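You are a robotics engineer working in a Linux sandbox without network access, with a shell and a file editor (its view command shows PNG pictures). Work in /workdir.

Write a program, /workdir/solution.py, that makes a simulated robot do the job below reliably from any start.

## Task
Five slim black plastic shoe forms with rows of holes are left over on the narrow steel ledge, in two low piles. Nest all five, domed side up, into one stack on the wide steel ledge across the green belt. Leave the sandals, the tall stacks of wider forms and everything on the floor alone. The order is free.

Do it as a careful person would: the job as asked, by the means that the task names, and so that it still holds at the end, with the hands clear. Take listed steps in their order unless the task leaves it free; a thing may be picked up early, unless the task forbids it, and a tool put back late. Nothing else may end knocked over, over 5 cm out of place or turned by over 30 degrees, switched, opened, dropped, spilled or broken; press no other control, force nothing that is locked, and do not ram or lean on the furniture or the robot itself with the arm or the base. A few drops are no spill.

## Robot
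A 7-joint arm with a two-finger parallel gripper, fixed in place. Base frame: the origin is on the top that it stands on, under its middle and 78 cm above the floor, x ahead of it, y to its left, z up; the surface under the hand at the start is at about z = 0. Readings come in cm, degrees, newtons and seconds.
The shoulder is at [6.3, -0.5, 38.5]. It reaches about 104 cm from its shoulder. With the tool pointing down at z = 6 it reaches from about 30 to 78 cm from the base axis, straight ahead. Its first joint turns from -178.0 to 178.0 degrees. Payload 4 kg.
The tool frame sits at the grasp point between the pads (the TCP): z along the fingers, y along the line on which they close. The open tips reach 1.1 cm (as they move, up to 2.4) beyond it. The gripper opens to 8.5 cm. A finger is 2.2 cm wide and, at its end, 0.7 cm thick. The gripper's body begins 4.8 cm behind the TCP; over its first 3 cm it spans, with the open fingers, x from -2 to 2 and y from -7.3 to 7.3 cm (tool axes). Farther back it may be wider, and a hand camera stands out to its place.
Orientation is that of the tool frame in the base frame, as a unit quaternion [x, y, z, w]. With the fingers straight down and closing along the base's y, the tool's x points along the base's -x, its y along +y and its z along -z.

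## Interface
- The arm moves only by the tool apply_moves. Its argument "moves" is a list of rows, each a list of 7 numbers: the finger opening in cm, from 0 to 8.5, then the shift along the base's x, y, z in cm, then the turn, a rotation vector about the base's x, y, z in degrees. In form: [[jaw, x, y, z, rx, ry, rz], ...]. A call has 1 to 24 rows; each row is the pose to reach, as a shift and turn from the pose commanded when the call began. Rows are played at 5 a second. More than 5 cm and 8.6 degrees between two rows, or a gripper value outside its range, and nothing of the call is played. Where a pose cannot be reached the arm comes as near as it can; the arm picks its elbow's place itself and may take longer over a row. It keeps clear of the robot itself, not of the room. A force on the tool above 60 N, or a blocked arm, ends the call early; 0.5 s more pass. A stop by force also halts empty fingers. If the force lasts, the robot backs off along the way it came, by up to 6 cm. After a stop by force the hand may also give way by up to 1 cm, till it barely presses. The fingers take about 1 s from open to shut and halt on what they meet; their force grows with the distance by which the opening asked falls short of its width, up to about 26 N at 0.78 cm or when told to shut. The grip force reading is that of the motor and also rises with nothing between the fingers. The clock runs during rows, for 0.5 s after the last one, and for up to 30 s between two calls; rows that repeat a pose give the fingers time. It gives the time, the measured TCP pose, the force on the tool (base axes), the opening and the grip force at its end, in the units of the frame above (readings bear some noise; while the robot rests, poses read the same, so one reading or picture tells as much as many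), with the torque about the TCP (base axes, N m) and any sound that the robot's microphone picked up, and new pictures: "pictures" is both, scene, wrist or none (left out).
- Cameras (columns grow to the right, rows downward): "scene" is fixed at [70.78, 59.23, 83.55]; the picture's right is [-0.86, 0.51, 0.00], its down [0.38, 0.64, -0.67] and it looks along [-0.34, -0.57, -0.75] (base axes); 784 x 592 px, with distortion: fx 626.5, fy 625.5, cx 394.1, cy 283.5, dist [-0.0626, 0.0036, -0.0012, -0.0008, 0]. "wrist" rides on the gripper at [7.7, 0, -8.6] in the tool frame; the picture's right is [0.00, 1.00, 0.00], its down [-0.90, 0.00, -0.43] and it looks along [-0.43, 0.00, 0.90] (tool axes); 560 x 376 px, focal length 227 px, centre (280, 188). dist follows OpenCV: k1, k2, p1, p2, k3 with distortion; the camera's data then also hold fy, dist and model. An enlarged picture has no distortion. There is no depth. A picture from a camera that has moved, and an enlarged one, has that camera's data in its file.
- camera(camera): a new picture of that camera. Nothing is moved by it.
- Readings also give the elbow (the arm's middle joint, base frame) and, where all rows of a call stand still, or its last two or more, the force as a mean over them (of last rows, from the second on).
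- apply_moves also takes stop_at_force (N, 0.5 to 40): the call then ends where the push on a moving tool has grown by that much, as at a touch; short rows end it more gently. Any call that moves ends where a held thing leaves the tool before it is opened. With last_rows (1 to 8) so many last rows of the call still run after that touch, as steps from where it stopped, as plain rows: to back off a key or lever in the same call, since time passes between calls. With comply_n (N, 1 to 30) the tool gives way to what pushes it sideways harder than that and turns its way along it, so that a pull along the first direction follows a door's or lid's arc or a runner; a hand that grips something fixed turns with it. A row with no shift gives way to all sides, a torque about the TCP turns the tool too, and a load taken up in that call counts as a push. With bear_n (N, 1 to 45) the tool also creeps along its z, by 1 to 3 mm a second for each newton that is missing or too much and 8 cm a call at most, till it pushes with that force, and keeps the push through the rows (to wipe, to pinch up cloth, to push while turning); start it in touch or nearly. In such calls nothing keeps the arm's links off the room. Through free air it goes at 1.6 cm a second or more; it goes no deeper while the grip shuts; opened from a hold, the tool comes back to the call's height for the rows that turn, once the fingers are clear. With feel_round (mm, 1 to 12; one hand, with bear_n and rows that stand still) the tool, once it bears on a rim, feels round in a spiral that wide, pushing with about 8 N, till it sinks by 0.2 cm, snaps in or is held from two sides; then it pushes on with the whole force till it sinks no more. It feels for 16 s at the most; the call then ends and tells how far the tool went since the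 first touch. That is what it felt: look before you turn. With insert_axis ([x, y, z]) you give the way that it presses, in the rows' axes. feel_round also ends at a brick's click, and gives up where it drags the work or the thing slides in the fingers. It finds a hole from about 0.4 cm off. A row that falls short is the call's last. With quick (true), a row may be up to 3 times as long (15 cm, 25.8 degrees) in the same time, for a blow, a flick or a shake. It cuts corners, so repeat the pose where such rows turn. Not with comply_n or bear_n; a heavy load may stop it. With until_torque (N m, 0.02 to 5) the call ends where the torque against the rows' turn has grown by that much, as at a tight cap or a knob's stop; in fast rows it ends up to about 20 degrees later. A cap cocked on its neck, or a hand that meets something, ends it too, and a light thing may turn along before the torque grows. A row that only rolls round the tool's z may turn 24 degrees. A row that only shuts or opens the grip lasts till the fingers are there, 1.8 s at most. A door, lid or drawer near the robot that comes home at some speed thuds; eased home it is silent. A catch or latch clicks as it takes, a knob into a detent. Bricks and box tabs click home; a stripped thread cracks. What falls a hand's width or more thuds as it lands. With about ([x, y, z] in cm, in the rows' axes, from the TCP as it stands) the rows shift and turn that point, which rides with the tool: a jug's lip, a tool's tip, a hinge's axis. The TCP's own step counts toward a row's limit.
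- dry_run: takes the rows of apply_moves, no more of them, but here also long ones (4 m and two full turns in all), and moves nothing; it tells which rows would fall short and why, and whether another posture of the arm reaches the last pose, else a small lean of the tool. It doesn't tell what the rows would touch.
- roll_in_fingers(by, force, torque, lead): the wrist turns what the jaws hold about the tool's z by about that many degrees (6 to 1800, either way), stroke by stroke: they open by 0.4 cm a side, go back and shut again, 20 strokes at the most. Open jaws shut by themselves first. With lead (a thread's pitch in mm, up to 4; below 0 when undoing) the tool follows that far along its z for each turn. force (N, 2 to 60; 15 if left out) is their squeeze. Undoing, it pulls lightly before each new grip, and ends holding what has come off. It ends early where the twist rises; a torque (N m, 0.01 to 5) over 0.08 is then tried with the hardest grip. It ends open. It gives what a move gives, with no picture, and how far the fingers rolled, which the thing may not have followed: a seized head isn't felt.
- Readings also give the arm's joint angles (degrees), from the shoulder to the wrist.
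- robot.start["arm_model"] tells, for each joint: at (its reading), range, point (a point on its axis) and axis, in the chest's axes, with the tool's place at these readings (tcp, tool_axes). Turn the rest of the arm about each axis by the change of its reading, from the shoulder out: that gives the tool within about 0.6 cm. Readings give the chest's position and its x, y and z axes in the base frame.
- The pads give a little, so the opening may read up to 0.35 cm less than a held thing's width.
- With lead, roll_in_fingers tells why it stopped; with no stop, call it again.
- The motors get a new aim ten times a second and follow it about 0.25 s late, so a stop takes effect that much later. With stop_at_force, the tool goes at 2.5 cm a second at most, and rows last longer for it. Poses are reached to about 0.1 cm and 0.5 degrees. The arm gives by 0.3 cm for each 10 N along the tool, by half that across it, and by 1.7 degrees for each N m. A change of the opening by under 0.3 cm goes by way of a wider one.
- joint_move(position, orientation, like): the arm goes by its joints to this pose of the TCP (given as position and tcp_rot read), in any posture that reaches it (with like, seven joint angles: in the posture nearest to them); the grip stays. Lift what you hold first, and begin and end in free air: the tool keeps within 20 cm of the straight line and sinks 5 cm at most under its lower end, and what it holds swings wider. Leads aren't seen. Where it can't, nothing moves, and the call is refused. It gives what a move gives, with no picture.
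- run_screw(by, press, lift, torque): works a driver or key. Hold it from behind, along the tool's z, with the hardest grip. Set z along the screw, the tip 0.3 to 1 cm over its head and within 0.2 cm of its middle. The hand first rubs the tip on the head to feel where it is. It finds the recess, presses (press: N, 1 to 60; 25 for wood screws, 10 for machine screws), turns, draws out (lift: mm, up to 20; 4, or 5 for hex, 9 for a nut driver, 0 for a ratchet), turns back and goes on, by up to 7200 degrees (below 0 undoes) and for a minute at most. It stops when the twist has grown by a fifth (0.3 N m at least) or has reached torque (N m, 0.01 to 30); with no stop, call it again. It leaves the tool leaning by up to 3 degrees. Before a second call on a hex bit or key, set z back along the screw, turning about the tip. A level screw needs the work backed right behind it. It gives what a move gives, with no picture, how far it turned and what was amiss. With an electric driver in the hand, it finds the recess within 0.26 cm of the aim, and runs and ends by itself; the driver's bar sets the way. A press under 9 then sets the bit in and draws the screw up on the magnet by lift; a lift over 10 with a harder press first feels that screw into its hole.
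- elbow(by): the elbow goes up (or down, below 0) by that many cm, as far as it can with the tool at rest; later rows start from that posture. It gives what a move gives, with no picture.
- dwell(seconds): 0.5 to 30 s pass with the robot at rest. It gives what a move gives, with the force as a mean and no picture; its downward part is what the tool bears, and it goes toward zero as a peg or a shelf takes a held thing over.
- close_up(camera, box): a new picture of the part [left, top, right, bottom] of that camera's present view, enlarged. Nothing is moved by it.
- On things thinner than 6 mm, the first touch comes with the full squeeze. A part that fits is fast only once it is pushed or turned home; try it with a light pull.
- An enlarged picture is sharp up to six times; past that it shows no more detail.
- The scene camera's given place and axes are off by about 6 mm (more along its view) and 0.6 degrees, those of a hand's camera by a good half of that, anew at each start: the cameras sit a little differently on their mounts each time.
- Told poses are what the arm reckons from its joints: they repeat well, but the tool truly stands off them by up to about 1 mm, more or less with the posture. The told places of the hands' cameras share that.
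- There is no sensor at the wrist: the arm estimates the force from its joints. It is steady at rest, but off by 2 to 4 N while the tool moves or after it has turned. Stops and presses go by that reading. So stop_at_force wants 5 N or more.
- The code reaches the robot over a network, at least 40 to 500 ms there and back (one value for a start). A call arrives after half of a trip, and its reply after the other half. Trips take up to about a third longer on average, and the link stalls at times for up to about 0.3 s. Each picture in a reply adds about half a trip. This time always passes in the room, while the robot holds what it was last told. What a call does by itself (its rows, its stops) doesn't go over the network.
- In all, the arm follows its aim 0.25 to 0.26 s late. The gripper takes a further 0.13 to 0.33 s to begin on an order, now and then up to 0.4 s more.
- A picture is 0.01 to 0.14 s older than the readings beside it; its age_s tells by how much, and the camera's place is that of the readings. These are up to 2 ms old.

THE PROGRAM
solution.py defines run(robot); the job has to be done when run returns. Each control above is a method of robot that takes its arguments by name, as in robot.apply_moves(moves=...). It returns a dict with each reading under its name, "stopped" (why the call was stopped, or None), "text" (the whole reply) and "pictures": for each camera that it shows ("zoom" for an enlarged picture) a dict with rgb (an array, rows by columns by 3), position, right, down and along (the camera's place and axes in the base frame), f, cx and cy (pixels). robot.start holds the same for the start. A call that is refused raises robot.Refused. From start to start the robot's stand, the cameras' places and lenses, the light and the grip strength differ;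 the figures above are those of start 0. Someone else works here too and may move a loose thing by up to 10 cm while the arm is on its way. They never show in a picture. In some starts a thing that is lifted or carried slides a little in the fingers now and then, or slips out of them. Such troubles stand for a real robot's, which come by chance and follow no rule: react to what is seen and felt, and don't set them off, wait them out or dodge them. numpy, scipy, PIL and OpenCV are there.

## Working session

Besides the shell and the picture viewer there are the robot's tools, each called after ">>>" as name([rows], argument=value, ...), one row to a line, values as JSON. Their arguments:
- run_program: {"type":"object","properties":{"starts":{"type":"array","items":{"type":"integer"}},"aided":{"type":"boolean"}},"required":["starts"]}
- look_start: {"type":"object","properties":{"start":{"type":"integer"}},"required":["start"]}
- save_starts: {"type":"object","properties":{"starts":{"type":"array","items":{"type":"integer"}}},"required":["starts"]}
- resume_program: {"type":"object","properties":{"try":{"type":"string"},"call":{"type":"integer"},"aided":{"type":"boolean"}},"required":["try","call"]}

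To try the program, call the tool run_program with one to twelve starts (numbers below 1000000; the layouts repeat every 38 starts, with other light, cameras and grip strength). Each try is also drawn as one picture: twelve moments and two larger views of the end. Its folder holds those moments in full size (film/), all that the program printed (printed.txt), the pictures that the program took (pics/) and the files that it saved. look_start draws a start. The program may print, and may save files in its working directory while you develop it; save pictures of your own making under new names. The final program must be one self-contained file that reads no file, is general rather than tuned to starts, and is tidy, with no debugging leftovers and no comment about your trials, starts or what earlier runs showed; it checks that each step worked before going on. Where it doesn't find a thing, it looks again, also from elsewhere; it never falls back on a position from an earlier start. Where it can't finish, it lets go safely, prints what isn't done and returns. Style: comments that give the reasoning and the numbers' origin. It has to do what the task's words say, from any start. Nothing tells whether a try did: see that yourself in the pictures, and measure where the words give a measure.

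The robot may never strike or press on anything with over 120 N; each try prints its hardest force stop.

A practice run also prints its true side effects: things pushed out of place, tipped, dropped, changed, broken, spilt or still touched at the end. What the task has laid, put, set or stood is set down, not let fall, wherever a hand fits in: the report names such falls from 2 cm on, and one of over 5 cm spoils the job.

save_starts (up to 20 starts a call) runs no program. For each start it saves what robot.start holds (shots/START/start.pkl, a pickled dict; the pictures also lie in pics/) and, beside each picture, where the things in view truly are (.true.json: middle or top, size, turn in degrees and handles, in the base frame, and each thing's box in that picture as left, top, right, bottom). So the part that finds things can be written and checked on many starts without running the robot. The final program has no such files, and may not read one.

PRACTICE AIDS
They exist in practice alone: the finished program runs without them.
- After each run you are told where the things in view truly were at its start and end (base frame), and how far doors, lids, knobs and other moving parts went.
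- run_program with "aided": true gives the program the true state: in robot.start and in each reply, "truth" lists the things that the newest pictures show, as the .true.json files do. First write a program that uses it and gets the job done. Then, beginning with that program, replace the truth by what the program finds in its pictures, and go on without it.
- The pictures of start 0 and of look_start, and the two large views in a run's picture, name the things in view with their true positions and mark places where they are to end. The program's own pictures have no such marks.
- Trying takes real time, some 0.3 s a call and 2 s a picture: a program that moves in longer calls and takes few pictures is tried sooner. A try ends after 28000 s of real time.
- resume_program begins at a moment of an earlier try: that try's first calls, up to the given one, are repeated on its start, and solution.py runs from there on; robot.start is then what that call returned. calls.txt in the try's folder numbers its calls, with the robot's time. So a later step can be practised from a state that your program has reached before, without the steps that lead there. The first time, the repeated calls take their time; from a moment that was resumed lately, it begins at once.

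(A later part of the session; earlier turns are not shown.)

View /workdir/runs/016_start1/film.png

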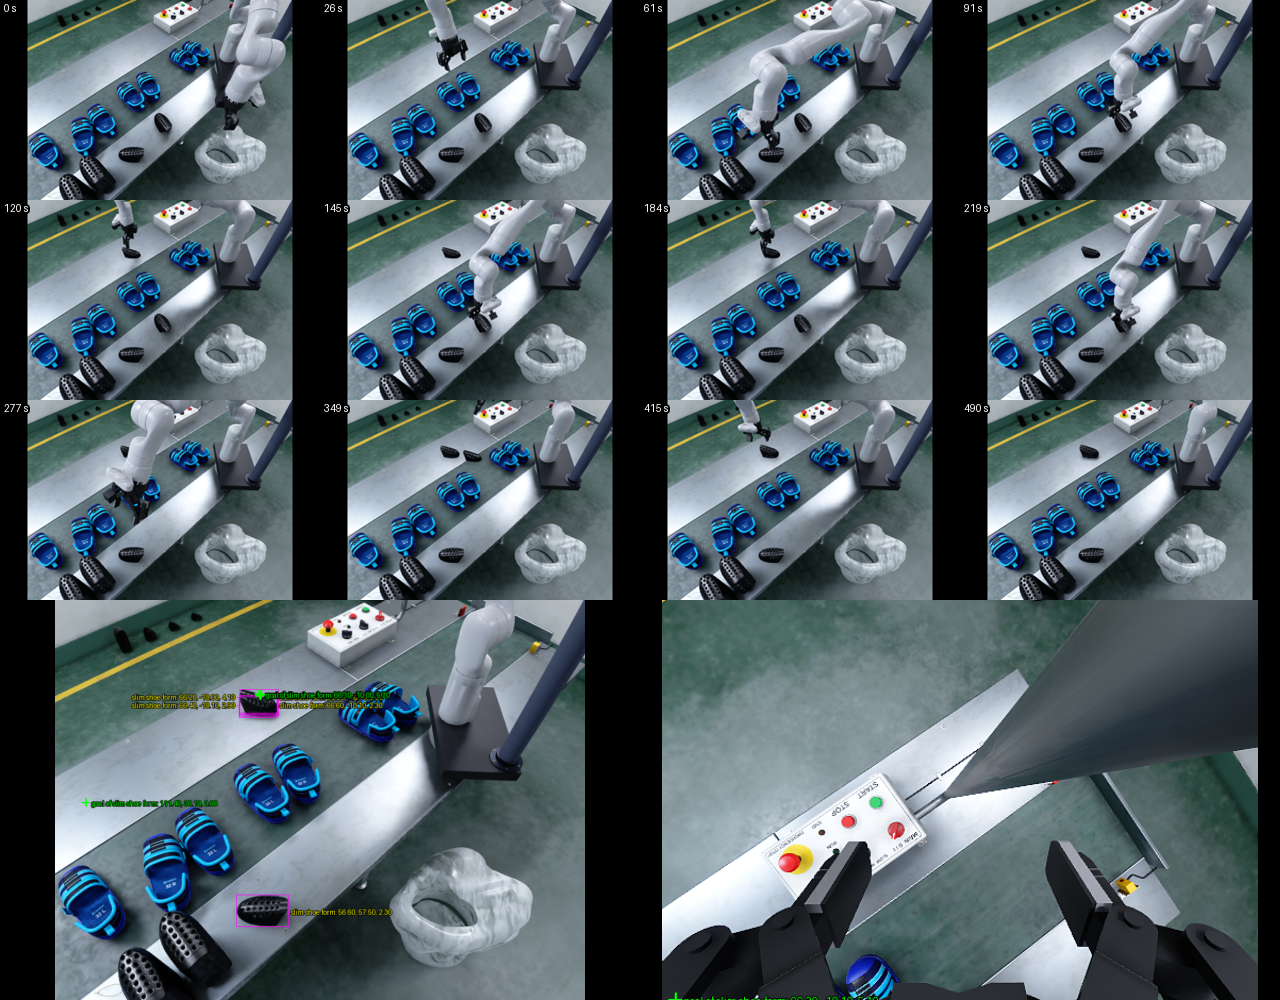

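```bash
cd /workdir; cat dev/parts/p1.py dev/parts/p2.py
```

```text
"""Nest the five slim shoe forms into one stack on the wide steel ledge.

The hand camera first maps the belt, the two ledges and what stands on them. Forms are
found, counted and checked by fitting the outline of their known shape to the edges in
the pictures. They are carried one by one, low and round the sandals, so that one that
slips has a short fall onto flat ground, where it is found and picked up again.

Lengths are in cm, angles in degrees, forces in N, all in the base frame.
"""
from contextlib import suppress

import cv2
import numpy as np
from scipy import ndimage, sparse
from scipy.sparse.csgraph import dijkstra
from scipy.spatial.transform import Rotation

FORMS = 5

# The form's shape, measured in pictures from all sides. Its frame lies in the plane of the
# rim, with y toward the toe and z toward the dome. Each row is a cross-section: y, half
# width at the rim, height of the dome, and the height at which the wall begins (the rear
# is open and overhangs).
SECTIONS = [(6.04, 0.34, 0.06, 0), (5.9, 0.89, 0.38, 0), (5.6, 1.45, 1.02, 0),
            (5.2, 1.92, 1.81, 0), (4.8, 2.2, 2.46, 0), (4.0, 2.73, 2.69, 0),
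            (3.0, 3.1, 2.96, 0), (2.0, 3.38, 3.14, 0), (0.8, 3.55, 3.41, 0),
            (-0.5, 3.62, 3.61, 0), (-2.0, 3.69, 3.94, 0), (-3.42, 3.5, 4.16, 0),
            (-4.62, 3.38, 4.5, 2.21), (-6.07, 3.26, 4.64, 4.28)]
CURVE = 0.9, 0.36           # a wall runs as x / half width = (1 - (z / height) ** first) ** second
PITCH = 0.61                # what one more nested form adds to a pile's height
UP = np.array([0.0, 0.0, 1.0])


def form_shell():
    """Points on a form's outside."""
    points = []
    for y, half_width, top, low in SECTIONS:
        for z in low + (top - low) * np.array([0, 0.35, 0.6, 0.78, 0.9, 0.97, 1]):
            x = half_width * max(1 - (z / top) ** CURVE[0], 0) ** CURVE[1]
            points += [(x, y, z), (-x, y, z)]
    return np.array(points)


SHELL = form_shell()


def dome_height(x, y):
    """The height of a form's outside over a place in its own frame."""
    along, half_widths, tops, _ = np.array(SECTIONS[::-1]).T
    out = (abs(x) / np.interp(y, along, half_widths)).clip(0, 1)
    return np.interp(y, along, tops) * (1 - out ** (1 / CURVE[1])) ** (1 / CURVE[0])


def wrap(angle):
    return (angle + 180.0) % 360.0 - 180.0


def unit(angle):
    return np.array([np.cos(np.radians(angle)), np.sin(np.radians(angle))])


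def bearing(vector):
    return float(np.degrees(np.arctan2(vector[1], vector[0])))


def apart(a, b):
    """Distance of two places as seen from above."""
    return float(np.hypot(a[0] - b[0], a[1] - b[1]))


def rotation(vector):
    return Rotation.from_rotvec(vector, degrees=True).as_matrix()


def rotation_vector(matrix):
    return Rotation.from_matrix(matrix).as_rotvec(degrees=True)


class Pile:
    """One form or several nested ones: the lowest one's pose, and the top one's rise over it."""

    def __init__(self, place, axes, rise=0.0):
        self.place, self.axes, self.rise = np.array(place, float), axes, rise
        self.tally = None       # after a fit, for each view: outline samples on an edge, and in sight

    @staticmethod
    def standing(place, heading, count=1):
        """A pile that stands domed side up, with its toe toward the heading."""
        return Pile([place[0], place[1], 0], rotation((heading - 90) * UP), (count - 1) * PITCH)

    @property
    def count(self):
        # Rounded up a little, as the belt lies 0.3 cm lower than the ledges.
        return max(1, int(self.rise / PITCH + 1.6))

    def with_count(self, count):
        """The same pile with that many forms."""
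        return Pile(self.place, self.axes, (count - 1) * PITCH)

    def shifted(self, shift):
        return Pile(self.place + shift, self.axes, self.rise)

    def offset_from(self, other):
        """The farthest that any of its lowest form's points lies from the other's."""
        return np.linalg.norm(self.points() - other.points(), axis=1)[:len(SHELL)].max()

    @property
    def stands(self):
        return self.axes[2, 2] > 0.99999 and self.place[2] == 0

    @property
    def heading(self):
        return bearing(self.axes[:, 1])

    @property
    def middle(self):
        return self.place + self.axes[:, 2] * (self.rise + SECTIONS[-1][2]) / 2

    def points(self):
        """The lowest form's shell, then the top one's."""
        return np.r_[SHELL, SHELL + self.rise * UP] @ self.axes.T + self.place


# ---------------------------------------------------------------- seeing

def tool_box(x, y, z):
    return [(a, b, c) for a in x for b in y for c in z]


# The open hand as the robot's data sheet gives it (tool frame): its body and two fingers.
OPEN_HAND = [tool_box((-2, 2), (-7.3, 7.3), (-7.8, -4.8))] + [
    tool_box((-1.1, 1.1), (4.25 * side, 5.2 * side), (1.1,))
    + tool_box((-1.5, 1.5), (3.0 * side, 7.3 * side), (-4.8,))
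    + tool_box((-1.5, 1.5), (7.0 * side,), (-2.5,)) for side in (-1, 1)]


class View:
    """A picture of the hand camera, and where it was taken from."""

    def __init__(self, reply, mount):
        picture = reply["pictures"]["wrist"]
        self.rgb, self.focal = picture["rgb"], picture["f"]
        self.centre = np.array([picture["cx"], picture["cy"]]) - 0.5
        self.told_origin = np.array(picture["position"])
        self.told_axes = np.array([picture[name] for name in ("right", "down", "along")])
        self.tool = Rotation.from_quat(reply["tcp_rot"]).as_matrix()
        # Black is dark in every channel, while the belt and the sandals are not.
        self.value = cv2.GaussianBlur(self.rgb.max(axis=2).astype(np.float32), (0, 0), 0.6)
        self.clear = np.zeros(self.value.shape, np.uint8)
        self.clear[3:-3, 3:-3] = 1
        self.set_mount(mount)
        for part in OPEN_HAND:
            hull = cv2.convexHull(self.project(part @ self.tool.T + reply["position"])[0]).round().astype(np.int32)
            cv2.fillConvexPoly(self.clear, hull, 0)
            cv2.polylines(self.clear, [hull], True, 0, thickness=20)

    def set_mount(self, mount):
        """Allow for the camera's shift and turn on its mount (six numbers, tool frame)."""
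        self.origin = self.told_origin + self.tool @ mount[:3]
        self.axes = self.told_axes @ rotation(self.tool @ mount[3:]).T

    def project(self, points):
        """Pixels and depths of points; those behind the camera land far off the picture."""
        seen = (points - self.origin) @ self.axes.T
        depth = np.maximum(seen[..., 2], 0.5)
        return (seen[..., :2] / depth[..., None] * self.focal + self.centre).astype(np.float32), depth

    def covered_by(self, piles, pixels, margin):
        """Which pixels lie inside one of the piles' outlines, these being margin cm wider."""
        covered = np.zeros(pixels.shape[:-1], bool)
        for pile in piles:
            own, depth = self.project(pile.points())
            corners = cv2.convexHull(own)[:, 0]
            normals = outward(np.roll(corners, -1, axis=0) - corners)
            outside = (pixels @ normals.T - (corners * normals).sum(axis=1)).max(axis=-1)
            covered |= outside < margin * self.focal / depth.mean()
        return covered

    def shows(self, pixels):
        return sample(self.clear, pixels, cv2.INTER_NEAREST) > 0

    def outline(self, pile, samples):
        """Even steps round a pile's outline: points, outward normals in the picture, and
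        for each point how much it belongs to the top form."""
        points = np.c_[pile.points(), np.repeat([0, 1], len(SHELL))]
        pixels = self.project(points[:, :3])[0]
        ring = cv2.convexHull(pixels, returnPoints=False)[:, 0]
        ring = np.r_[ring, ring[0]]
        run = np.r_[0, np.cumsum(np.linalg.norm(np.diff(pixels[ring], axis=0), axis=1))]
        steps = (np.arange(samples) + 0.5) / samples * run[-1]
        on = np.stack([np.interp(steps, run, column) for column in points[ring].T], axis=1)
        normals = outward(np.diff(pixels[ring], axis=0)[np.searchsorted(run, steps) - 1])
        # Where the hull bridges the open rear, there is no edge.
        x, y, z = ((on[:, :3] - pile.place) @ pile.axes).T
        real = (y > -3.3) | (z - on[:, 3] * pile.rise > dome_height(0.95 * x, y) - 1.5)
        return on[real, :3], normals[real], on[real, 3]


def outward(sides):
    """The unit normals of a convex hull's sides."""
    return sides[:, ::-1] * [1, -1] / np.maximum(np.linalg.norm(sides, axis=1, keepdims=True), 1e-6)


def sample(image, pixels, how=cv2.INTER_LINEAR):
    """An image's values at an array of (column, row) places; 0 outside."""
    grid = np.asarray(pixels, np.float32)
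    values = cv2.remap(image, grid.reshape(len(grid), -1, 2), None, how)
    return values.reshape(grid.shape[:-1] + image.shape[2:])


def edge_offsets(view, pixels, normals, reach):
    """Along each normal, the offset (px) of the best step from dark to light, and its contrast."""
    steps = np.arange(-np.ceil(reach) - 3, np.ceil(reach) + 3.1, 0.5)
    profile = sample(view.value, pixels[:, None] + steps[:, None] * normals[:, None], cv2.INTER_CUBIC)
    slope = 2 * np.gradient(profile, axis=1)
    # The steel mirrors dark things as soft blurs; only what is sharper than 2 px counts.
    sharp = slope - ndimage.gaussian_filter1d(slope, 4, axis=1)
    inner = np.roll(profile, 3, axis=1)
    peak = (slope >= np.roll(slope, 1, axis=1)) & (slope >= np.roll(slope, -1, axis=1))
    contrast = np.where(peak & (abs(steps) <= reach), sharp / (inner + 15), 0).clip(0)
    top = np.argmax(np.sqrt(contrast) * (1.3 - (steps / reach) ** 2).clip(0), axis=1).clip(1, len(steps) - 2)
    rows = np.arange(len(top))
    before, at, after = (slope[rows, top + k] for k in (-1, 0, 1))
    between = (0.5 * (before - after) / np.minimum(before - 2 * at + after, -1e-6)).clip(-0.5, 0.5)
    return steps[top] + 0.5 * between, contrast[rows, top]


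# How far a fit may move each of its numbers (one standard deviation): shift along x, y, z,
# turn about x, y, z, and the rise of the top form.
UNCOUNTED = np.array([3, 3, 0, 0, 0, 30, 1.5])
STANDING = np.array([3, 3, 0, 0, 0, 30, 0])
LYING = np.array([3, 3, 3, 30, 30, 30, 0])
HELD = np.array([0.7, 0.7, 0.5, 6, 6, 2, 0])
# The camera sits about 0.3 cm and 0.35 degrees off its told place, says the data sheet.
MOUNT_PLAY = np.array([0.3, 0.3, 0.4, 0.35, 0.35, 0.35])
FAINT = 0.04                # least contrast of an edge; the picture's grain stays below it
SURE = 0.78                 # a wrong fit has under 0.7 of its outline on edges
NEAT = 0.9                  # a right one about 0.97, and 0.8 if a pile's top form is 0.8 cm off


def fit(views, guess, freedom, others=(), mount=None, reach=1.2):
    """Move a pile till its outline lies on the edges in all views (Gauss-Newton steps, with
    a search that narrows from reach to 0.25 cm). Black on black shows no edge, so the parts
    that overlap the other piles are left out. A mount that is given is refined in place."""
    pile = Pile(guess.place, guess.axes, guess.rise)
    play = np.r_[freedom, MOUNT_PLAY if mount is not None else np.zeros(6)]
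    moved = np.r_[np.zeros(7), mount if mount is not None else np.zeros(6)]
    for within in np.geomspace(reach, 0.25, 8):
        rows, misses, weights, tally = [], [], [], []
        for view in views:
            points, normals, upper = view.outline(pile, 80)
            pixels, depth = view.project(points)
            size = depth / view.focal
            offsets, contrast = edge_offsets(view, pixels, normals, max(within / size.mean(), 1.5))
            shown = view.shows(pixels) & ~view.covered_by(others, pixels, -0.05)
            # A point's shift along this vector moves its image along the normal.
            slant = (normals * (pixels - view.centre)).sum(axis=1) / view.focal
            across = np.c_[normals, -slant] @ view.axes
            rows.append(np.c_[across, np.radians(np.cross(points - pile.place, across)),
                              upper * (across @ pile.axes[:, 2]), -across @ view.tool,
                              -np.radians(np.cross(points - view.origin, across)) @ view.tool])
            misses.append(offsets * size)
            weights.append(shown * (contrast > FAINT) * np.minimum(contrast / 0.2, 1))
            hits = shown & (contrast > FAINT) & (abs(offsets) < np.maximum(0.15 / size, 1))
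            tally.append((hits.sum(), shown.sum()))
        rows, misses = np.concatenate(rows) * play, np.concatenate(misses)
        # Far misses are mostly other things' edges. Neighbouring samples err together, so
        # each counts as if it were 0.2 cm unsure.
        weights = np.concatenate(weights) / (1 + (3 * misses / within) ** 2) / 0.2 ** 2
        step = play * np.linalg.solve(rows.T * weights @ rows + np.eye(13),
                                      rows.T * weights @ misses - moved / np.maximum(play, 1e-9))
        moved += step
        pile = Pile(pile.place + step[:3], rotation(step[3:6]) @ pile.axes, max(pile.rise + step[6], 0))
        if mount is not None:
            mount += step[7:]
            for view in views:
                view.set_mount(mount)
    pile.tally = np.array(tally)
    return pile


def support(*piles, views=2, least=32):
    """The share of fitted piles' joint outline that lies on edges, in the best few views: in
    another, something may stand in the way. Fewer than least samples in sight prove less."""
    hits, shown = sum(pile.tally for pile in piles).T
    return np.sort(hits / np.maximum(shown, least))[-views:].mean()


def search(view, shapes, radius, keep, others=()):
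    """Slide the outlines of the given piles over the picture, up to radius from where they
    are, and return the few that match best, moved to their best places."""
    middle, depth = view.project(shapes[0].place)
    step = 0.35 * view.focal / depth        # the search runs on cells of 0.35 cm
    span, border = int(radius / 0.35), 40
    cells = np.arange(-span - border, span + border + 1)
    window = middle + step * np.stack(np.meshgrid(cells, cells), axis=-1)
    patch = sample(cv2.GaussianBlur(np.log(view.value + 15), (0, 0), 0.5 * step), window)
    usable = ndimage.binary_erosion(view.shows(window) & ~view.covered_by(others, window, 0.2))
    down, right = (usable * slope for slope in np.gradient(patch))
    near = np.hypot(*np.meshgrid(cells, cells))[border:-border, border:-border] <= span
    found = []
    for shape in shapes:
        points, normals, _ = view.outline(shape, 32)
        spots = np.round((view.project(points)[0] - middle) / step).clip(-border, border).astype(int)
        score = 0
        for (column, row), normal in zip(spots + border, normals):
            part = np.s_[row:row + 2 * span + 1, column:column + 2 * span + 1]
            # Capped, so that a whole faint outline beats a short stretch of a strong edge.
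            score = score + np.sqrt((normal[0] * right[part] + normal[1] * down[part]).clip(0, 0.3))
        row, column = np.unravel_index(np.argmax(score * near), near.shape)
        pixel = view.project(shape.place)[0] + step * (np.array([column, row]) - span)
        ray = np.r_[(pixel - view.centre) / view.focal, 1] @ view.axes
        place = view.origin + ray * (shape.place[2] - view.origin[2]) / ray[2]
        found.append((score[row, column], Pile(place, shape.axes, shape.rise)))
    return [pile for _, pile in sorted(found, key=lambda entry: -entry[0])[:keep]]


def all_headings(place, count):
    return [Pile.standing(place, heading, count) for heading in range(0, 360, 10)]


def find_standing(view, place, radius, count, freedom):
    """The standing pile that fits best within radius of a place."""
    guesses = search(view, all_headings(place, count), radius, keep=6)
    return max((fit([view], guess, freedom) for guess in guesses), key=support)


def count_by_sight(views, pile, others=()):
    """A standing pile with the count that fits best; that takes views from its sides."""
    return max((fit(views, pile.with_count(count), STANDING, others) for count in range(1, FORMS + 1)),
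               key=lambda pile: support(pile, views=3))


def explain(views, place, known):
    """What best explains the outline at a place where no neat pile stands: a pile that is hard to
    see, a form that leans or lies on its back, or a form that lies askew on a pile. The
    second view is the one from above. The freer a guess, the better it has to fit."""
    options = []
    for guess in search(views[1], all_headings(place, 2), 7, 4, known):
        pile = count_by_sight(views, guess, known)
        options.append((0, pile))
        for lift, roll in ((1, 0), (4, 180)):
            form = Pile(guess.place + lift * UP, guess.axes @ rotation([0, roll, 0]))
            options.append((0.04, fit(views, fit(views, form, LYING, known, reach=2), LYING, known)))
        tops = search(views[1], all_headings(pile.place, 2), 10, 4, known + [pile])
        for top in tops + [pile.shifted(ahead * pile.axes[:, 1]) for ahead in (-1, 1)]:
            form, base = Pile(top.place + (pile.rise / 2 + 0.5) * UP, top.axes), pile.with_count(max(pile.count - 1, 1))
            form = fit(views, form, LYING, known + [base], reach=2)
            base = count_by_sight(views, base, known + [form])
            form = fit(views, form, LYING, known + [base])
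            options.append((0.06, fit(views, base, STANDING, known + [form], reach=0.5), form))
    # Nothing sinks into the bench or floats higher than a sandal, and no pile is there twice.
    options = [(handicap, piles) for handicap, *piles in options
               if -0.8 < piles[-1].points()[:, 2].min() < 6 and support(*piles) > SURE
               and all(apart(pile.middle, other.middle) > 2 for pile in piles for other in known)]
    if not options:
        return []
    *below, form = max(options, key=lambda option: support(*option[1], views=3) - option[0])[1]
    if below and form.offset_from(below[0].shifted((below[0].rise + PITCH) * UP)) < 0.5:
        return [below[0].with_count(below[0].count + 1)]
    # On the step between belt and ledge a form tilts by up to 5 degrees, and is gripped all the same.
    if form.axes[2, 2] > np.cos(np.radians(5.5)) and form.place[2] < 0.3:
        form = Pile.standing(form.place, form.heading, form.count)
    return below + [form]
```

```bash
cd /workdir; cat dev/parts/p3.py dev/parts/p4.py
```

```text
# ---------------------------------------------------------------- the bench

AXIS = np.array([6.0, 0.0])         # the arm's first joint, under its shoulder
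# The map has cells of 1 cm and covers all that the arm reaches; its axes are x and y.
CELLS = np.stack(np.meshgrid(np.arange(-105.0, 116), np.arange(-110.0, 111), [0.0], indexing="ij"), axis=-1)[:, :, 0]
RADIUS = np.linalg.norm(CELLS[..., :2] - AXIS, axis=-1)
SANDAL_HEIGHT = 7.6
BLUE = 0.5                  # a sandal's blue tint is 0.7 and more, that of steel and belt under 0.3
LOAD_RADIUS = 7.5           # a held form with the fingers round it, from the form's middle
OPEN_RADIUS = 8.5           # the same with open fingers
HAND_RADIUS = 13.0          # the same with the camera, which passes over sandals but not over tall things
AHEAD = 15.5                # a form this far ahead of the stack leaves room for the open hand
LOW = 2.5                   # a carried form's clearance: enough for it to slide and tip a little in the grip


class Unfinished(Exception):
    """The job can't go on; the message says why."""


def cell_of(place):
    index = np.round(np.asarray(place)[..., :2] - CELLS[0, 0, :2]).astype(int).clip(0, len(CELLS) - 1)
    return index[..., 0], index[..., 1]


def azimuth(place):
    return bearing(np.asarray(place)[:2] - AXIS)


def distance_to(mask):
    return ndimage.distance_transform_edt(~mask) if mask.any() else np.full(mask.shape, np.inf)


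def footprint(pile):
    mask = np.zeros(RADIUS.shape, np.uint8)
    cv2.fillConvexPoly(mask, cv2.convexHull(np.stack(cell_of(pile.points())[::-1], axis=1).astype(np.int32)), 1)
    return mask > 0


def from_above(view, points, slant=1.3):
    """A view's log colours at points of the bench's top, and which of them it shows, within
    a circle of slant times the camera's height."""
    pixels, _ = view.project(points)
    colours = np.log(cv2.GaussianBlur(view.rgb.astype(np.float32), (0, 0), 1.0) + 8)
    steep = np.linalg.norm((points - view.origin)[..., :2], axis=-1) < slant * view.origin[2]
    return sample(colours, pixels), view.shows(pixels) & steep


def tint(colours, channel):
    """By how much one channel of log colours stands out over the other two."""
    return 1.5 * (colours[..., channel] - colours.mean(axis=-1))


def line_direction(views):
    """The bearing across the bench: the one along which its long straight edges pile up best."""
    places, slopes = [], []
    for view in views:
        colours, shown = from_above(view, CELLS)
        slope = np.stack(np.gradient(colours.mean(axis=-1)), axis=-1)
        size = np.linalg.norm(slope, axis=-1)
        edge = ndimage.binary_erosion(shown) & (size > 0.04) & (distance_to(tint(colours, 2) > BLUE) > 3)
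        places.append(CELLS[edge][:, :2])
        slopes.append(slope[edge] / size[edge, None])
    places, slopes = np.concatenate(places), np.concatenate(slopes)
    return max(np.arange(0, 180, 0.25), key=lambda angle: np.sum(np.bincount(
        (places @ unit(angle) + 200).astype(int), (slopes @ unit(angle)) ** 3) ** 2))


class Bench:
    """Where the belt and the ledges run, and what stands on them."""

    def __init__(self, views):
        angle = line_direction(views)
        ruler = np.arange(-110, 110, 0.5)
        across, along = np.r_[unit(angle), 0], np.r_[unit(angle + 90), 0]
        strips = [from_above(view, ruler[::2, None, None] * along + ruler[:, None] * across) for view in views]
        colours, shown = (np.concatenate(part) for part in zip(*strips))
        colours = np.ma.array(colours, mask=np.repeat(~shown[..., None] | (tint(colours, 2) > BLUE)[..., None], 3, -1))

        def step(image, gap):
            """The median change over each line along the bench; 0 where under 40 cm of it are seen."""
            change = np.roll(image, -gap, axis=1) - np.roll(image, gap, axis=1)
            return np.ma.median(change, axis=0).filled(0) * (change.count(axis=0) > 40)

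        # The belt is the band at which it gets greener and, 15 to 60 cm on, less green again.
        greener = step(tint(colours, 1), 2)
        width = ruler - ruler[:, None]
        score = np.sqrt(greener.clip(0)[:, None] * (-greener).clip(0)) * (width > 15) * (width < 60)
        if score.max() < 0.01:
            raise Unfinished("the green belt isn't seen")
        belt = ruler[list(np.unravel_index(np.argmax(score), score.shape))]
        # Each ledge ends at the strongest line that runs 10 to 45 cm beside the belt.
        line = abs(step(colours.mean(axis=-1), 1)) + 3 * abs(step(tint(colours, 1), 1))
        ends = [ruler[np.argmax(line * (out > 10) * (out < 45))] for out in (belt[0] - ruler, ruler - belt[1])]
        narrow, wide = sorted([(ends[0], belt[0]), (belt[1], ends[1])], key=lambda band: band[1] - band[0])
        position = CELLS @ across
        # For each cell, how far it lies inside each band; below 0 is outside.
        self.narrow, self.wide, self.belt, self.top = (
            np.minimum(position - low, high - position) for low, high in (narrow, wide, belt, ends))
        # Forms can lie anywhere on the top, but the arm's own black stand isn't to be taken for one.
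        self.ground = (self.top > -2) & (RADIUS > 25) & (RADIUS < 98)
        self.sandals = np.zeros(RADIUS.shape, bool)
        self.tall = np.zeros(RADIUS.shape, bool)
        self.seen = np.zeros(RADIUS.shape, bool)
        self.busy = np.zeros(RADIUS.shape, bool)

    def update(self, views, piles, slant=1.3):
        """Map the things on the bench anew where these views show it. A thing hides the ground
        behind it, so a cell is taken only if it looks so in all views that show it."""
        taken = np.ones((3,) + RADIUS.shape, bool)
        covered = np.zeros(RADIUS.shape, bool)
        for view in views:
            colours, shown = from_above(view, CELLS, slant)
            steel = shown & (self.top > 1) & (self.belt < -1)
            if not steel.any():
                continue
            colours = colours - np.median(colours[steel], axis=0)       # against the light and its colour cast
            sandal = ndimage.binary_fill_holes(ndimage.binary_closing(tint(colours, 2) > BLUE, iterations=2))
            other = steel & (distance_to(sandal) > 2) & ~view.covered_by(piles, view.project(CELLS)[0], 2)
            dark = colours.max(axis=-1) < -1.0
            bright = np.ptp(colours, axis=-1) > 0.5
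            tall = ndimage.binary_closing(other & (dark | bright), iterations=2)
            # Bare steel is smooth. Many edges close together are a pale thing, such as a control box.
            edges = (abs(ndimage.laplace(colours.mean(axis=-1))) > 0.15) & ndimage.binary_erosion(other, iterations=2)
            busy = ndimage.uniform_filter(edges.astype(float), 7) > 0.2
            taken &= np.array([sandal, ndimage.binary_opening(tall), busy]) | ~shown
            covered |= shown
        for layer, new in zip((self.sandals, self.tall, self.busy), taken):
            layer[covered] = (new & (self.top > -2))[covered]
        self.seen |= covered

    def travel_costs(self, piles):
        """For a form's middle at each cell: what a cm of way costs, and the height to keep."""
        cost = np.ones(RADIUS.shape)
        height = np.full(RADIUS.shape, LOW)
        things = [(self.sandals, SANDAL_HEIGHT + 1.5)]
        things += [(footprint(pile), pile.points()[:, 2].max() + 1.0) for pile in piles]
        for mask, over in things:
            room = distance_to(mask) - LOAD_RADIUS
            # A form that slips over a thing tumbles, so even a long way round is the better one.
            cost += 40 * (room < 0) + 3 * (1 - room / 5).clip(0, 1) ** 2
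            height = np.maximum(height, over * (room < 0))
        room = distance_to(self.tall | self.busy | (~self.seen & (self.top > 0))) - HAND_RADIUS
        cost += (3 * (1 - room).clip(0)) ** 1.5
        cost += 4 * (8 - self.top).clip(0, 15) + 0.5 * (12 - self.top).clip(0, 4)      # keep off the rim: the floor is out of reach
        # The tool points straight down from 30 to 78 cm; beyond that it leans ever more.
        cost += 20 * (31 - RADIUS).clip(0) + 0.15 * (RADIUS - 76).clip(0) + 20 * (RADIUS - 92).clip(0)
        return cost, height

    def ways_from(self, start, piles):
        cost, height = self.travel_costs(piles)
        index = np.arange(cost.size).reshape(cost.shape)
        inner = index[2:-2, 2:-2].ravel()
        hops = [(0, 1), (1, 0), (1, 1), (1, -1), (1, 2), (2, 1), (1, -2), (2, -1)]
        ends = [inner + a * cost.shape[1] + b for a, b in hops]
        weights = [np.hypot(*hop) * (cost.flat[inner] + cost.flat[end]) / 2 for hop, end in zip(hops, ends)]
        graph = sparse.csr_matrix((np.concatenate(weights), (np.tile(inner, len(hops)), np.concatenate(ends))),
                                  shape=(cost.size, cost.size))
        total, before = dijkstra(graph, directed=False, indices=index[cell_of(start)], return_predecessors=True)
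        return total.reshape(cost.shape), before, height

    def route(self, start, goal, piles):
        """The cheapest way for a held form, in steps of 1 cm: x, y, and the height of its lowest point."""
        _, before, height = self.ways_from(start, piles)
        chain = [np.ravel_multi_index(cell_of(goal), height.shape)]
        while before[chain[-1]] >= 0:
            chain.append(before[chain[-1]])
        way = np.array([start[:2], *CELLS.reshape(-1, 3)[chain[-2:0:-1], :2], goal[:2]])
        run = np.r_[0, np.cumsum(np.linalg.norm(np.diff(way, axis=0), axis=1))]
        steps = np.linspace(0, run[-1], int(run[-1]) + 2)
        way = np.stack([np.interp(steps, run, column) for column in way.T], axis=1)
        way[1:-1] = ndimage.gaussian_filter1d(way, 1.5, axis=0, mode="nearest")[1:-1]
        # The height changes by 1.5 cm a step at most, and always outside the thing that asks for it.
        return np.c_[way, (height[cell_of(way)] - 1.5 * abs(steps - steps[:, None])).max(axis=1)]

    def room(self, piles):
        """For each cell, the distance to the nearest thing. Tall ones count as 2.5 cm wider, for the camera."""
        low = np.any([self.sandals] + [footprint(pile) for pile in piles], axis=0)
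        return np.minimum(distance_to(low), distance_to(self.tall) - 2.5)

    def ways_out(self, pile, others):
        """Shifts that would slide a pile to where the open hand fits round it, the best first:
        short, clear of things, off the bench's rim, and not up the step from the belt to a ledge."""
        room = self.room(others)
        rim = pile.points()[:len(SHELL)][SHELL[:, 2] == 0]
        ways = []
        for shift in [length * np.r_[unit(angle), 0] for length in range(2, 26, 2) for angle in range(0, 360, 15)]:
            length, end = np.linalg.norm(shift), cell_of(pile.place + shift)
            if room[end] > OPEN_RADIUS + 1.5 and self.top[end] > 6:
                swept = cell_of(rim + np.linspace(0, 1, int(length) + 1)[:, None, None] * shift)
                climbs = (np.diff((self.belt[swept] > 0).astype(int), axis=0) < 0).any()
                ways.append((length + (1.5 - room[swept]).clip(0).sum() + 10 * climbs - 0.5 * min(self.top[end], 10), shift))
        return [shift for _, shift in sorted(ways, key=lambda way: way[0])]

    def bare_place(self, start, piles, for_stack):
        """A bare place with a short way to it. One for the stack lies in the middle of the wide
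        ledge, in easy reach, and has room for a second form on the arm's side of it."""
        total = self.ways_from(start, piles)[0]
        room = np.minimum(self.room(piles), distance_to(self.busy | ~self.seen))
        good = (room > 10) & (self.top > 8) & (abs(self.belt) > 6) & (RADIUS > 36) & (RADIUS < 72)
        if for_stack:
            ahead = CELLS[..., :2] - AHEAD * (CELLS[..., :2] - AXIS) / RADIUS.clip(1)[..., None]
            good &= (self.wide > 8) & (RADIUS > 47) & (RADIUS < 60) & (self.room([])[cell_of(ahead)] > OPEN_RADIUS + 1)
            total = total - 4 * self.wide - 4 * room.clip(0, 20)
        if not good.any():
            raise Unfinished("no bare place to set a form down is in reach")
        place = CELLS[np.unravel_index(np.argmin(np.where(good, total, np.inf)), total.shape)]
        return Pile.standing(place, azimuth(place) + 180)

    def suits_stack(self, pile):
        """Whether more forms can be nested on a pile where it stands."""
        cell, ahead = cell_of(pile.place), cell_of(pile.place + AHEAD * pile.axes[:, 1])
        return (pile.stands and self.wide[cell] > 6 and RADIUS[cell] < 70 and 29 < RADIUS[ahead] < 70
                and self.top[ahead] > 5 and self.room([])[ahead] > LOAD_RADIUS
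                and abs(wrap(pile.heading - azimuth(pile.place))) > 110)


def dark_spots(view, region):
    """Places in a region of the map where the view shows something dark of a form's size."""
    colours, shown = from_above(view, CELLS + 2 * UP)
    # Closing with a square wider than a form gives the ground's brightness, be it steel or belt.
    value = ndimage.median_filter(np.where(shown, colours.max(axis=-1), 9), 3)
    darkness = (ndimage.grey_closing(value, 13) - value).clip(0, 0.6) * shown * (tint(colours, 2) < BLUE)
    darkness = ndimage.gaussian_filter(darkness, 2.2)
    return CELLS[(darkness == ndimage.maximum_filter(darkness, 7)) & (darkness > 0.12) & region & shown]


def find_piles(views, region, known):
    """All standing piles with their middle in a region of the map, besides the known ones."""
    found = list(known)
    for view in views:
        for spot in dark_spots(view, region):
            if all(apart(spot, other.place) > 4 for other in found):
                pile = find_standing(view, spot, 5, 2, UNCOUNTED)
                if (support(pile) > 0.75 and pile.count <= FORMS + 1 and region[cell_of(pile.place)]
                        and all(apart(pile.place, other.place) > 5 for other in found)):
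                    found.append(pile)
    return found[len(known):]

# ---------------------------------------------------------------- the arm

SHOULDER = np.r_[AXIS, 38.5]
WRIST = 30.95               # from the wrist's centre to the TCP, by the arm's model
REACH = 72.0                # from the shoulder to the wrist's centre, with the elbow still a little bent
CAMERA = np.array([7.7, 0, -8.6])       # the hand camera's place in the tool frame
CAMERA_TILT = 25.5          # it looks toward the fingers by this much
HIGH = 24.0                 # the empty hand travels at this height, well over the tall stacks (16 cm)
OPEN, SHUT = 8.5, 0.0
TOUCH = 6.0                 # the force reading errs by up to 4 N while the arm moves


def hand(heading, lean=(0, 0)):
    """Tool axes with the camera looking toward heading, and the fingers down but for a lean
    (a level vector, as long as its angle)."""
    return rotation([lean[1], -lean[0], 0]) @ rotation(heading * UP) @ np.diag([-1.0, 1, -1])


def heading_and_lean(axes):
    fingers = axes[:, 2]
    lean = np.degrees(np.arccos(np.clip(-fingers[2], -1, 1))) * unit(bearing(fingers))
    return bearing(-(rotation([-lean[1], lean[0], 0]) @ axes)[:, 0]), lean


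def in_reach(place, axes):
    return np.linalg.norm(place - WRIST * axes[:, 2] - SHOULDER) <= REACH


def leaned(pivot, place, axes):
    """A tool pose, leaned outward about a pivot as far as the arm's reach asks for."""
    for angle in np.arange(0, 60, 0.5):
        turn = rotation(angle * np.r_[unit(azimuth(pivot) - 90), 0])
        pose = pivot + turn @ (place - pivot), turn @ axes
        if in_reach(*pose):
            return pose
    raise Unfinished("a place is out of the arm's reach")


class Arm:
    """Moves to poses in the base frame; a pose is the TCP's place and the tool's axes."""

    def __init__(self, robot):
        self.robot, self.jaw = robot, OPEN
        self.take(robot.start)

    def take(self, reply):
        self.reply, self.width = reply, reply["gripper_width"]
        self.place = np.array(reply["position"], float)
        self.axes = Rotation.from_quat(reply["tcp_rot"]).as_matrix()

    def call(self, control, **arguments):
        try:
            self.take(getattr(self.robot, control)(**arguments))
        except self.robot.Refused as reason:
            raise Unfinished(f"the robot refused a move ({reason})") from None

    @property
    def holding(self):
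        # A form is over 4 cm wide wherever the fingers can hold it.
        return self.jaw == SHUT and self.width > 4 and "left the tool" not in (self.reply["stopped"] or "")

    def move(self, poses, step=4.0, picture=False, **options):
        """Go through the poses on straight lines. Tells whether it got there, with all it held."""
        rows, (place, axes) = [], (self.place, self.axes)
        for next_place, next_axes in poses:
            shift, turn = next_place - place, rotation_vector(next_axes @ axes.T)
            count = int(max(1, np.ceil(np.linalg.norm(shift) / step), np.ceil(np.linalg.norm(turn) / 7.5)))
            rows += [(place + shift * t, rotation(turn * t) @ axes) for t in np.arange(1, count + 1) / count]
            place, axes = next_place, next_axes
        if picture:
            rows.append(rows[-1])       # the arm lags, and a picture is older than its readings
        was_holding = self.holding
        while rows:
            # Each call's turns stay under 180 degrees, so their rotation vectors don't flip.
            part, rows = rows[:22], rows[22:]
            moves = [[self.jaw, *(place - self.place), *rotation_vector(axes @ self.axes.T)] for place, axes in part]
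            if picture and not rows:
                options["pictures"] = "wrist"
            self.call("apply_moves", moves=np.round(moves, 3).tolist(), **options)
            short = np.linalg.norm(self.place - part[-1][0]) > 0.9
            if short or self.reply["stopped"] or (was_holding and not self.holding):
                return False
        return True

    def rise(self, height):
        return self.move([(self.place + height * UP, self.axes)])

    def feel(self, place, step=0.3):
        """Go slowly toward a place, up to the first touch. Tells whether there was one."""
        return not self.move([(place, self.axes)], step, stop_at_force=TOUCH)

    def fingers(self, jaw):
        self.jaw = jaw
        self.call("apply_moves", moves=[[jaw, 0, 0, 0, 0, 0, 0]] * 3)

    def wrist_turn(self, place, axes):
        """By how much the heading has to change, the way round that spares the last joint its
        end stop. That joint reads about 180 + heading - azimuth."""
        swing = wrap(azimuth(place - WRIST * axes[:, 2]) - azimuth(self.place - WRIST * self.axes[:, 2]))
        joint = self.reply["joint angles"][6]
        turn = heading_and_lean(axes)[0] - heading_and_lean(self.axes)[0]
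        return wrap(joint + turn - swing) - joint + swing

    def travel(self, place, axes, picture=False):
        """Take the empty hand to a pose: up, round the arm's axis above all things, and down."""
        turn = self.wrist_turn(place, axes)
        poses = []
        if apart(place, self.place) > 7 or abs(turn) > 15:
            (heading, lean), end_lean = heading_and_lean(self.axes), heading_and_lean(axes)[1]
            first, last = (np.array([apart(p, AXIS), azimuth(p), max(p[2], HIGH)]) for p in (self.place, place))
            length = np.linalg.norm((last - first) * [1, np.radians(max(first[0], last[0])), 1])
            for t in np.linspace(0, 1, int(max(length / 3.7, np.hypot(turn, apart(lean, end_lean)) / 7)) + 2):
                radius, angle, z = first + (last - first) * t
                point = np.r_[AXIS + radius * unit(angle), z]
                poses.append(leaned(point, point, hand(heading + turn * t, lean + (end_lean - lean) * t)))
        if not self.move(poses + [(place, axes)], picture=picture):
            raise Unfinished("the arm didn't get where it was sent")

    def raise_elbow(self):
        """The elbow drifts sideways over many moves; up high it is clear of everything."""
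        out = unit(azimuth(self.place - WRIST * self.axes[:, 2]) + 90)
        if abs((np.array(self.reply["elbow"][:2]) - AXIS) @ out) > 12:
            self.call("elbow", by=15)
```

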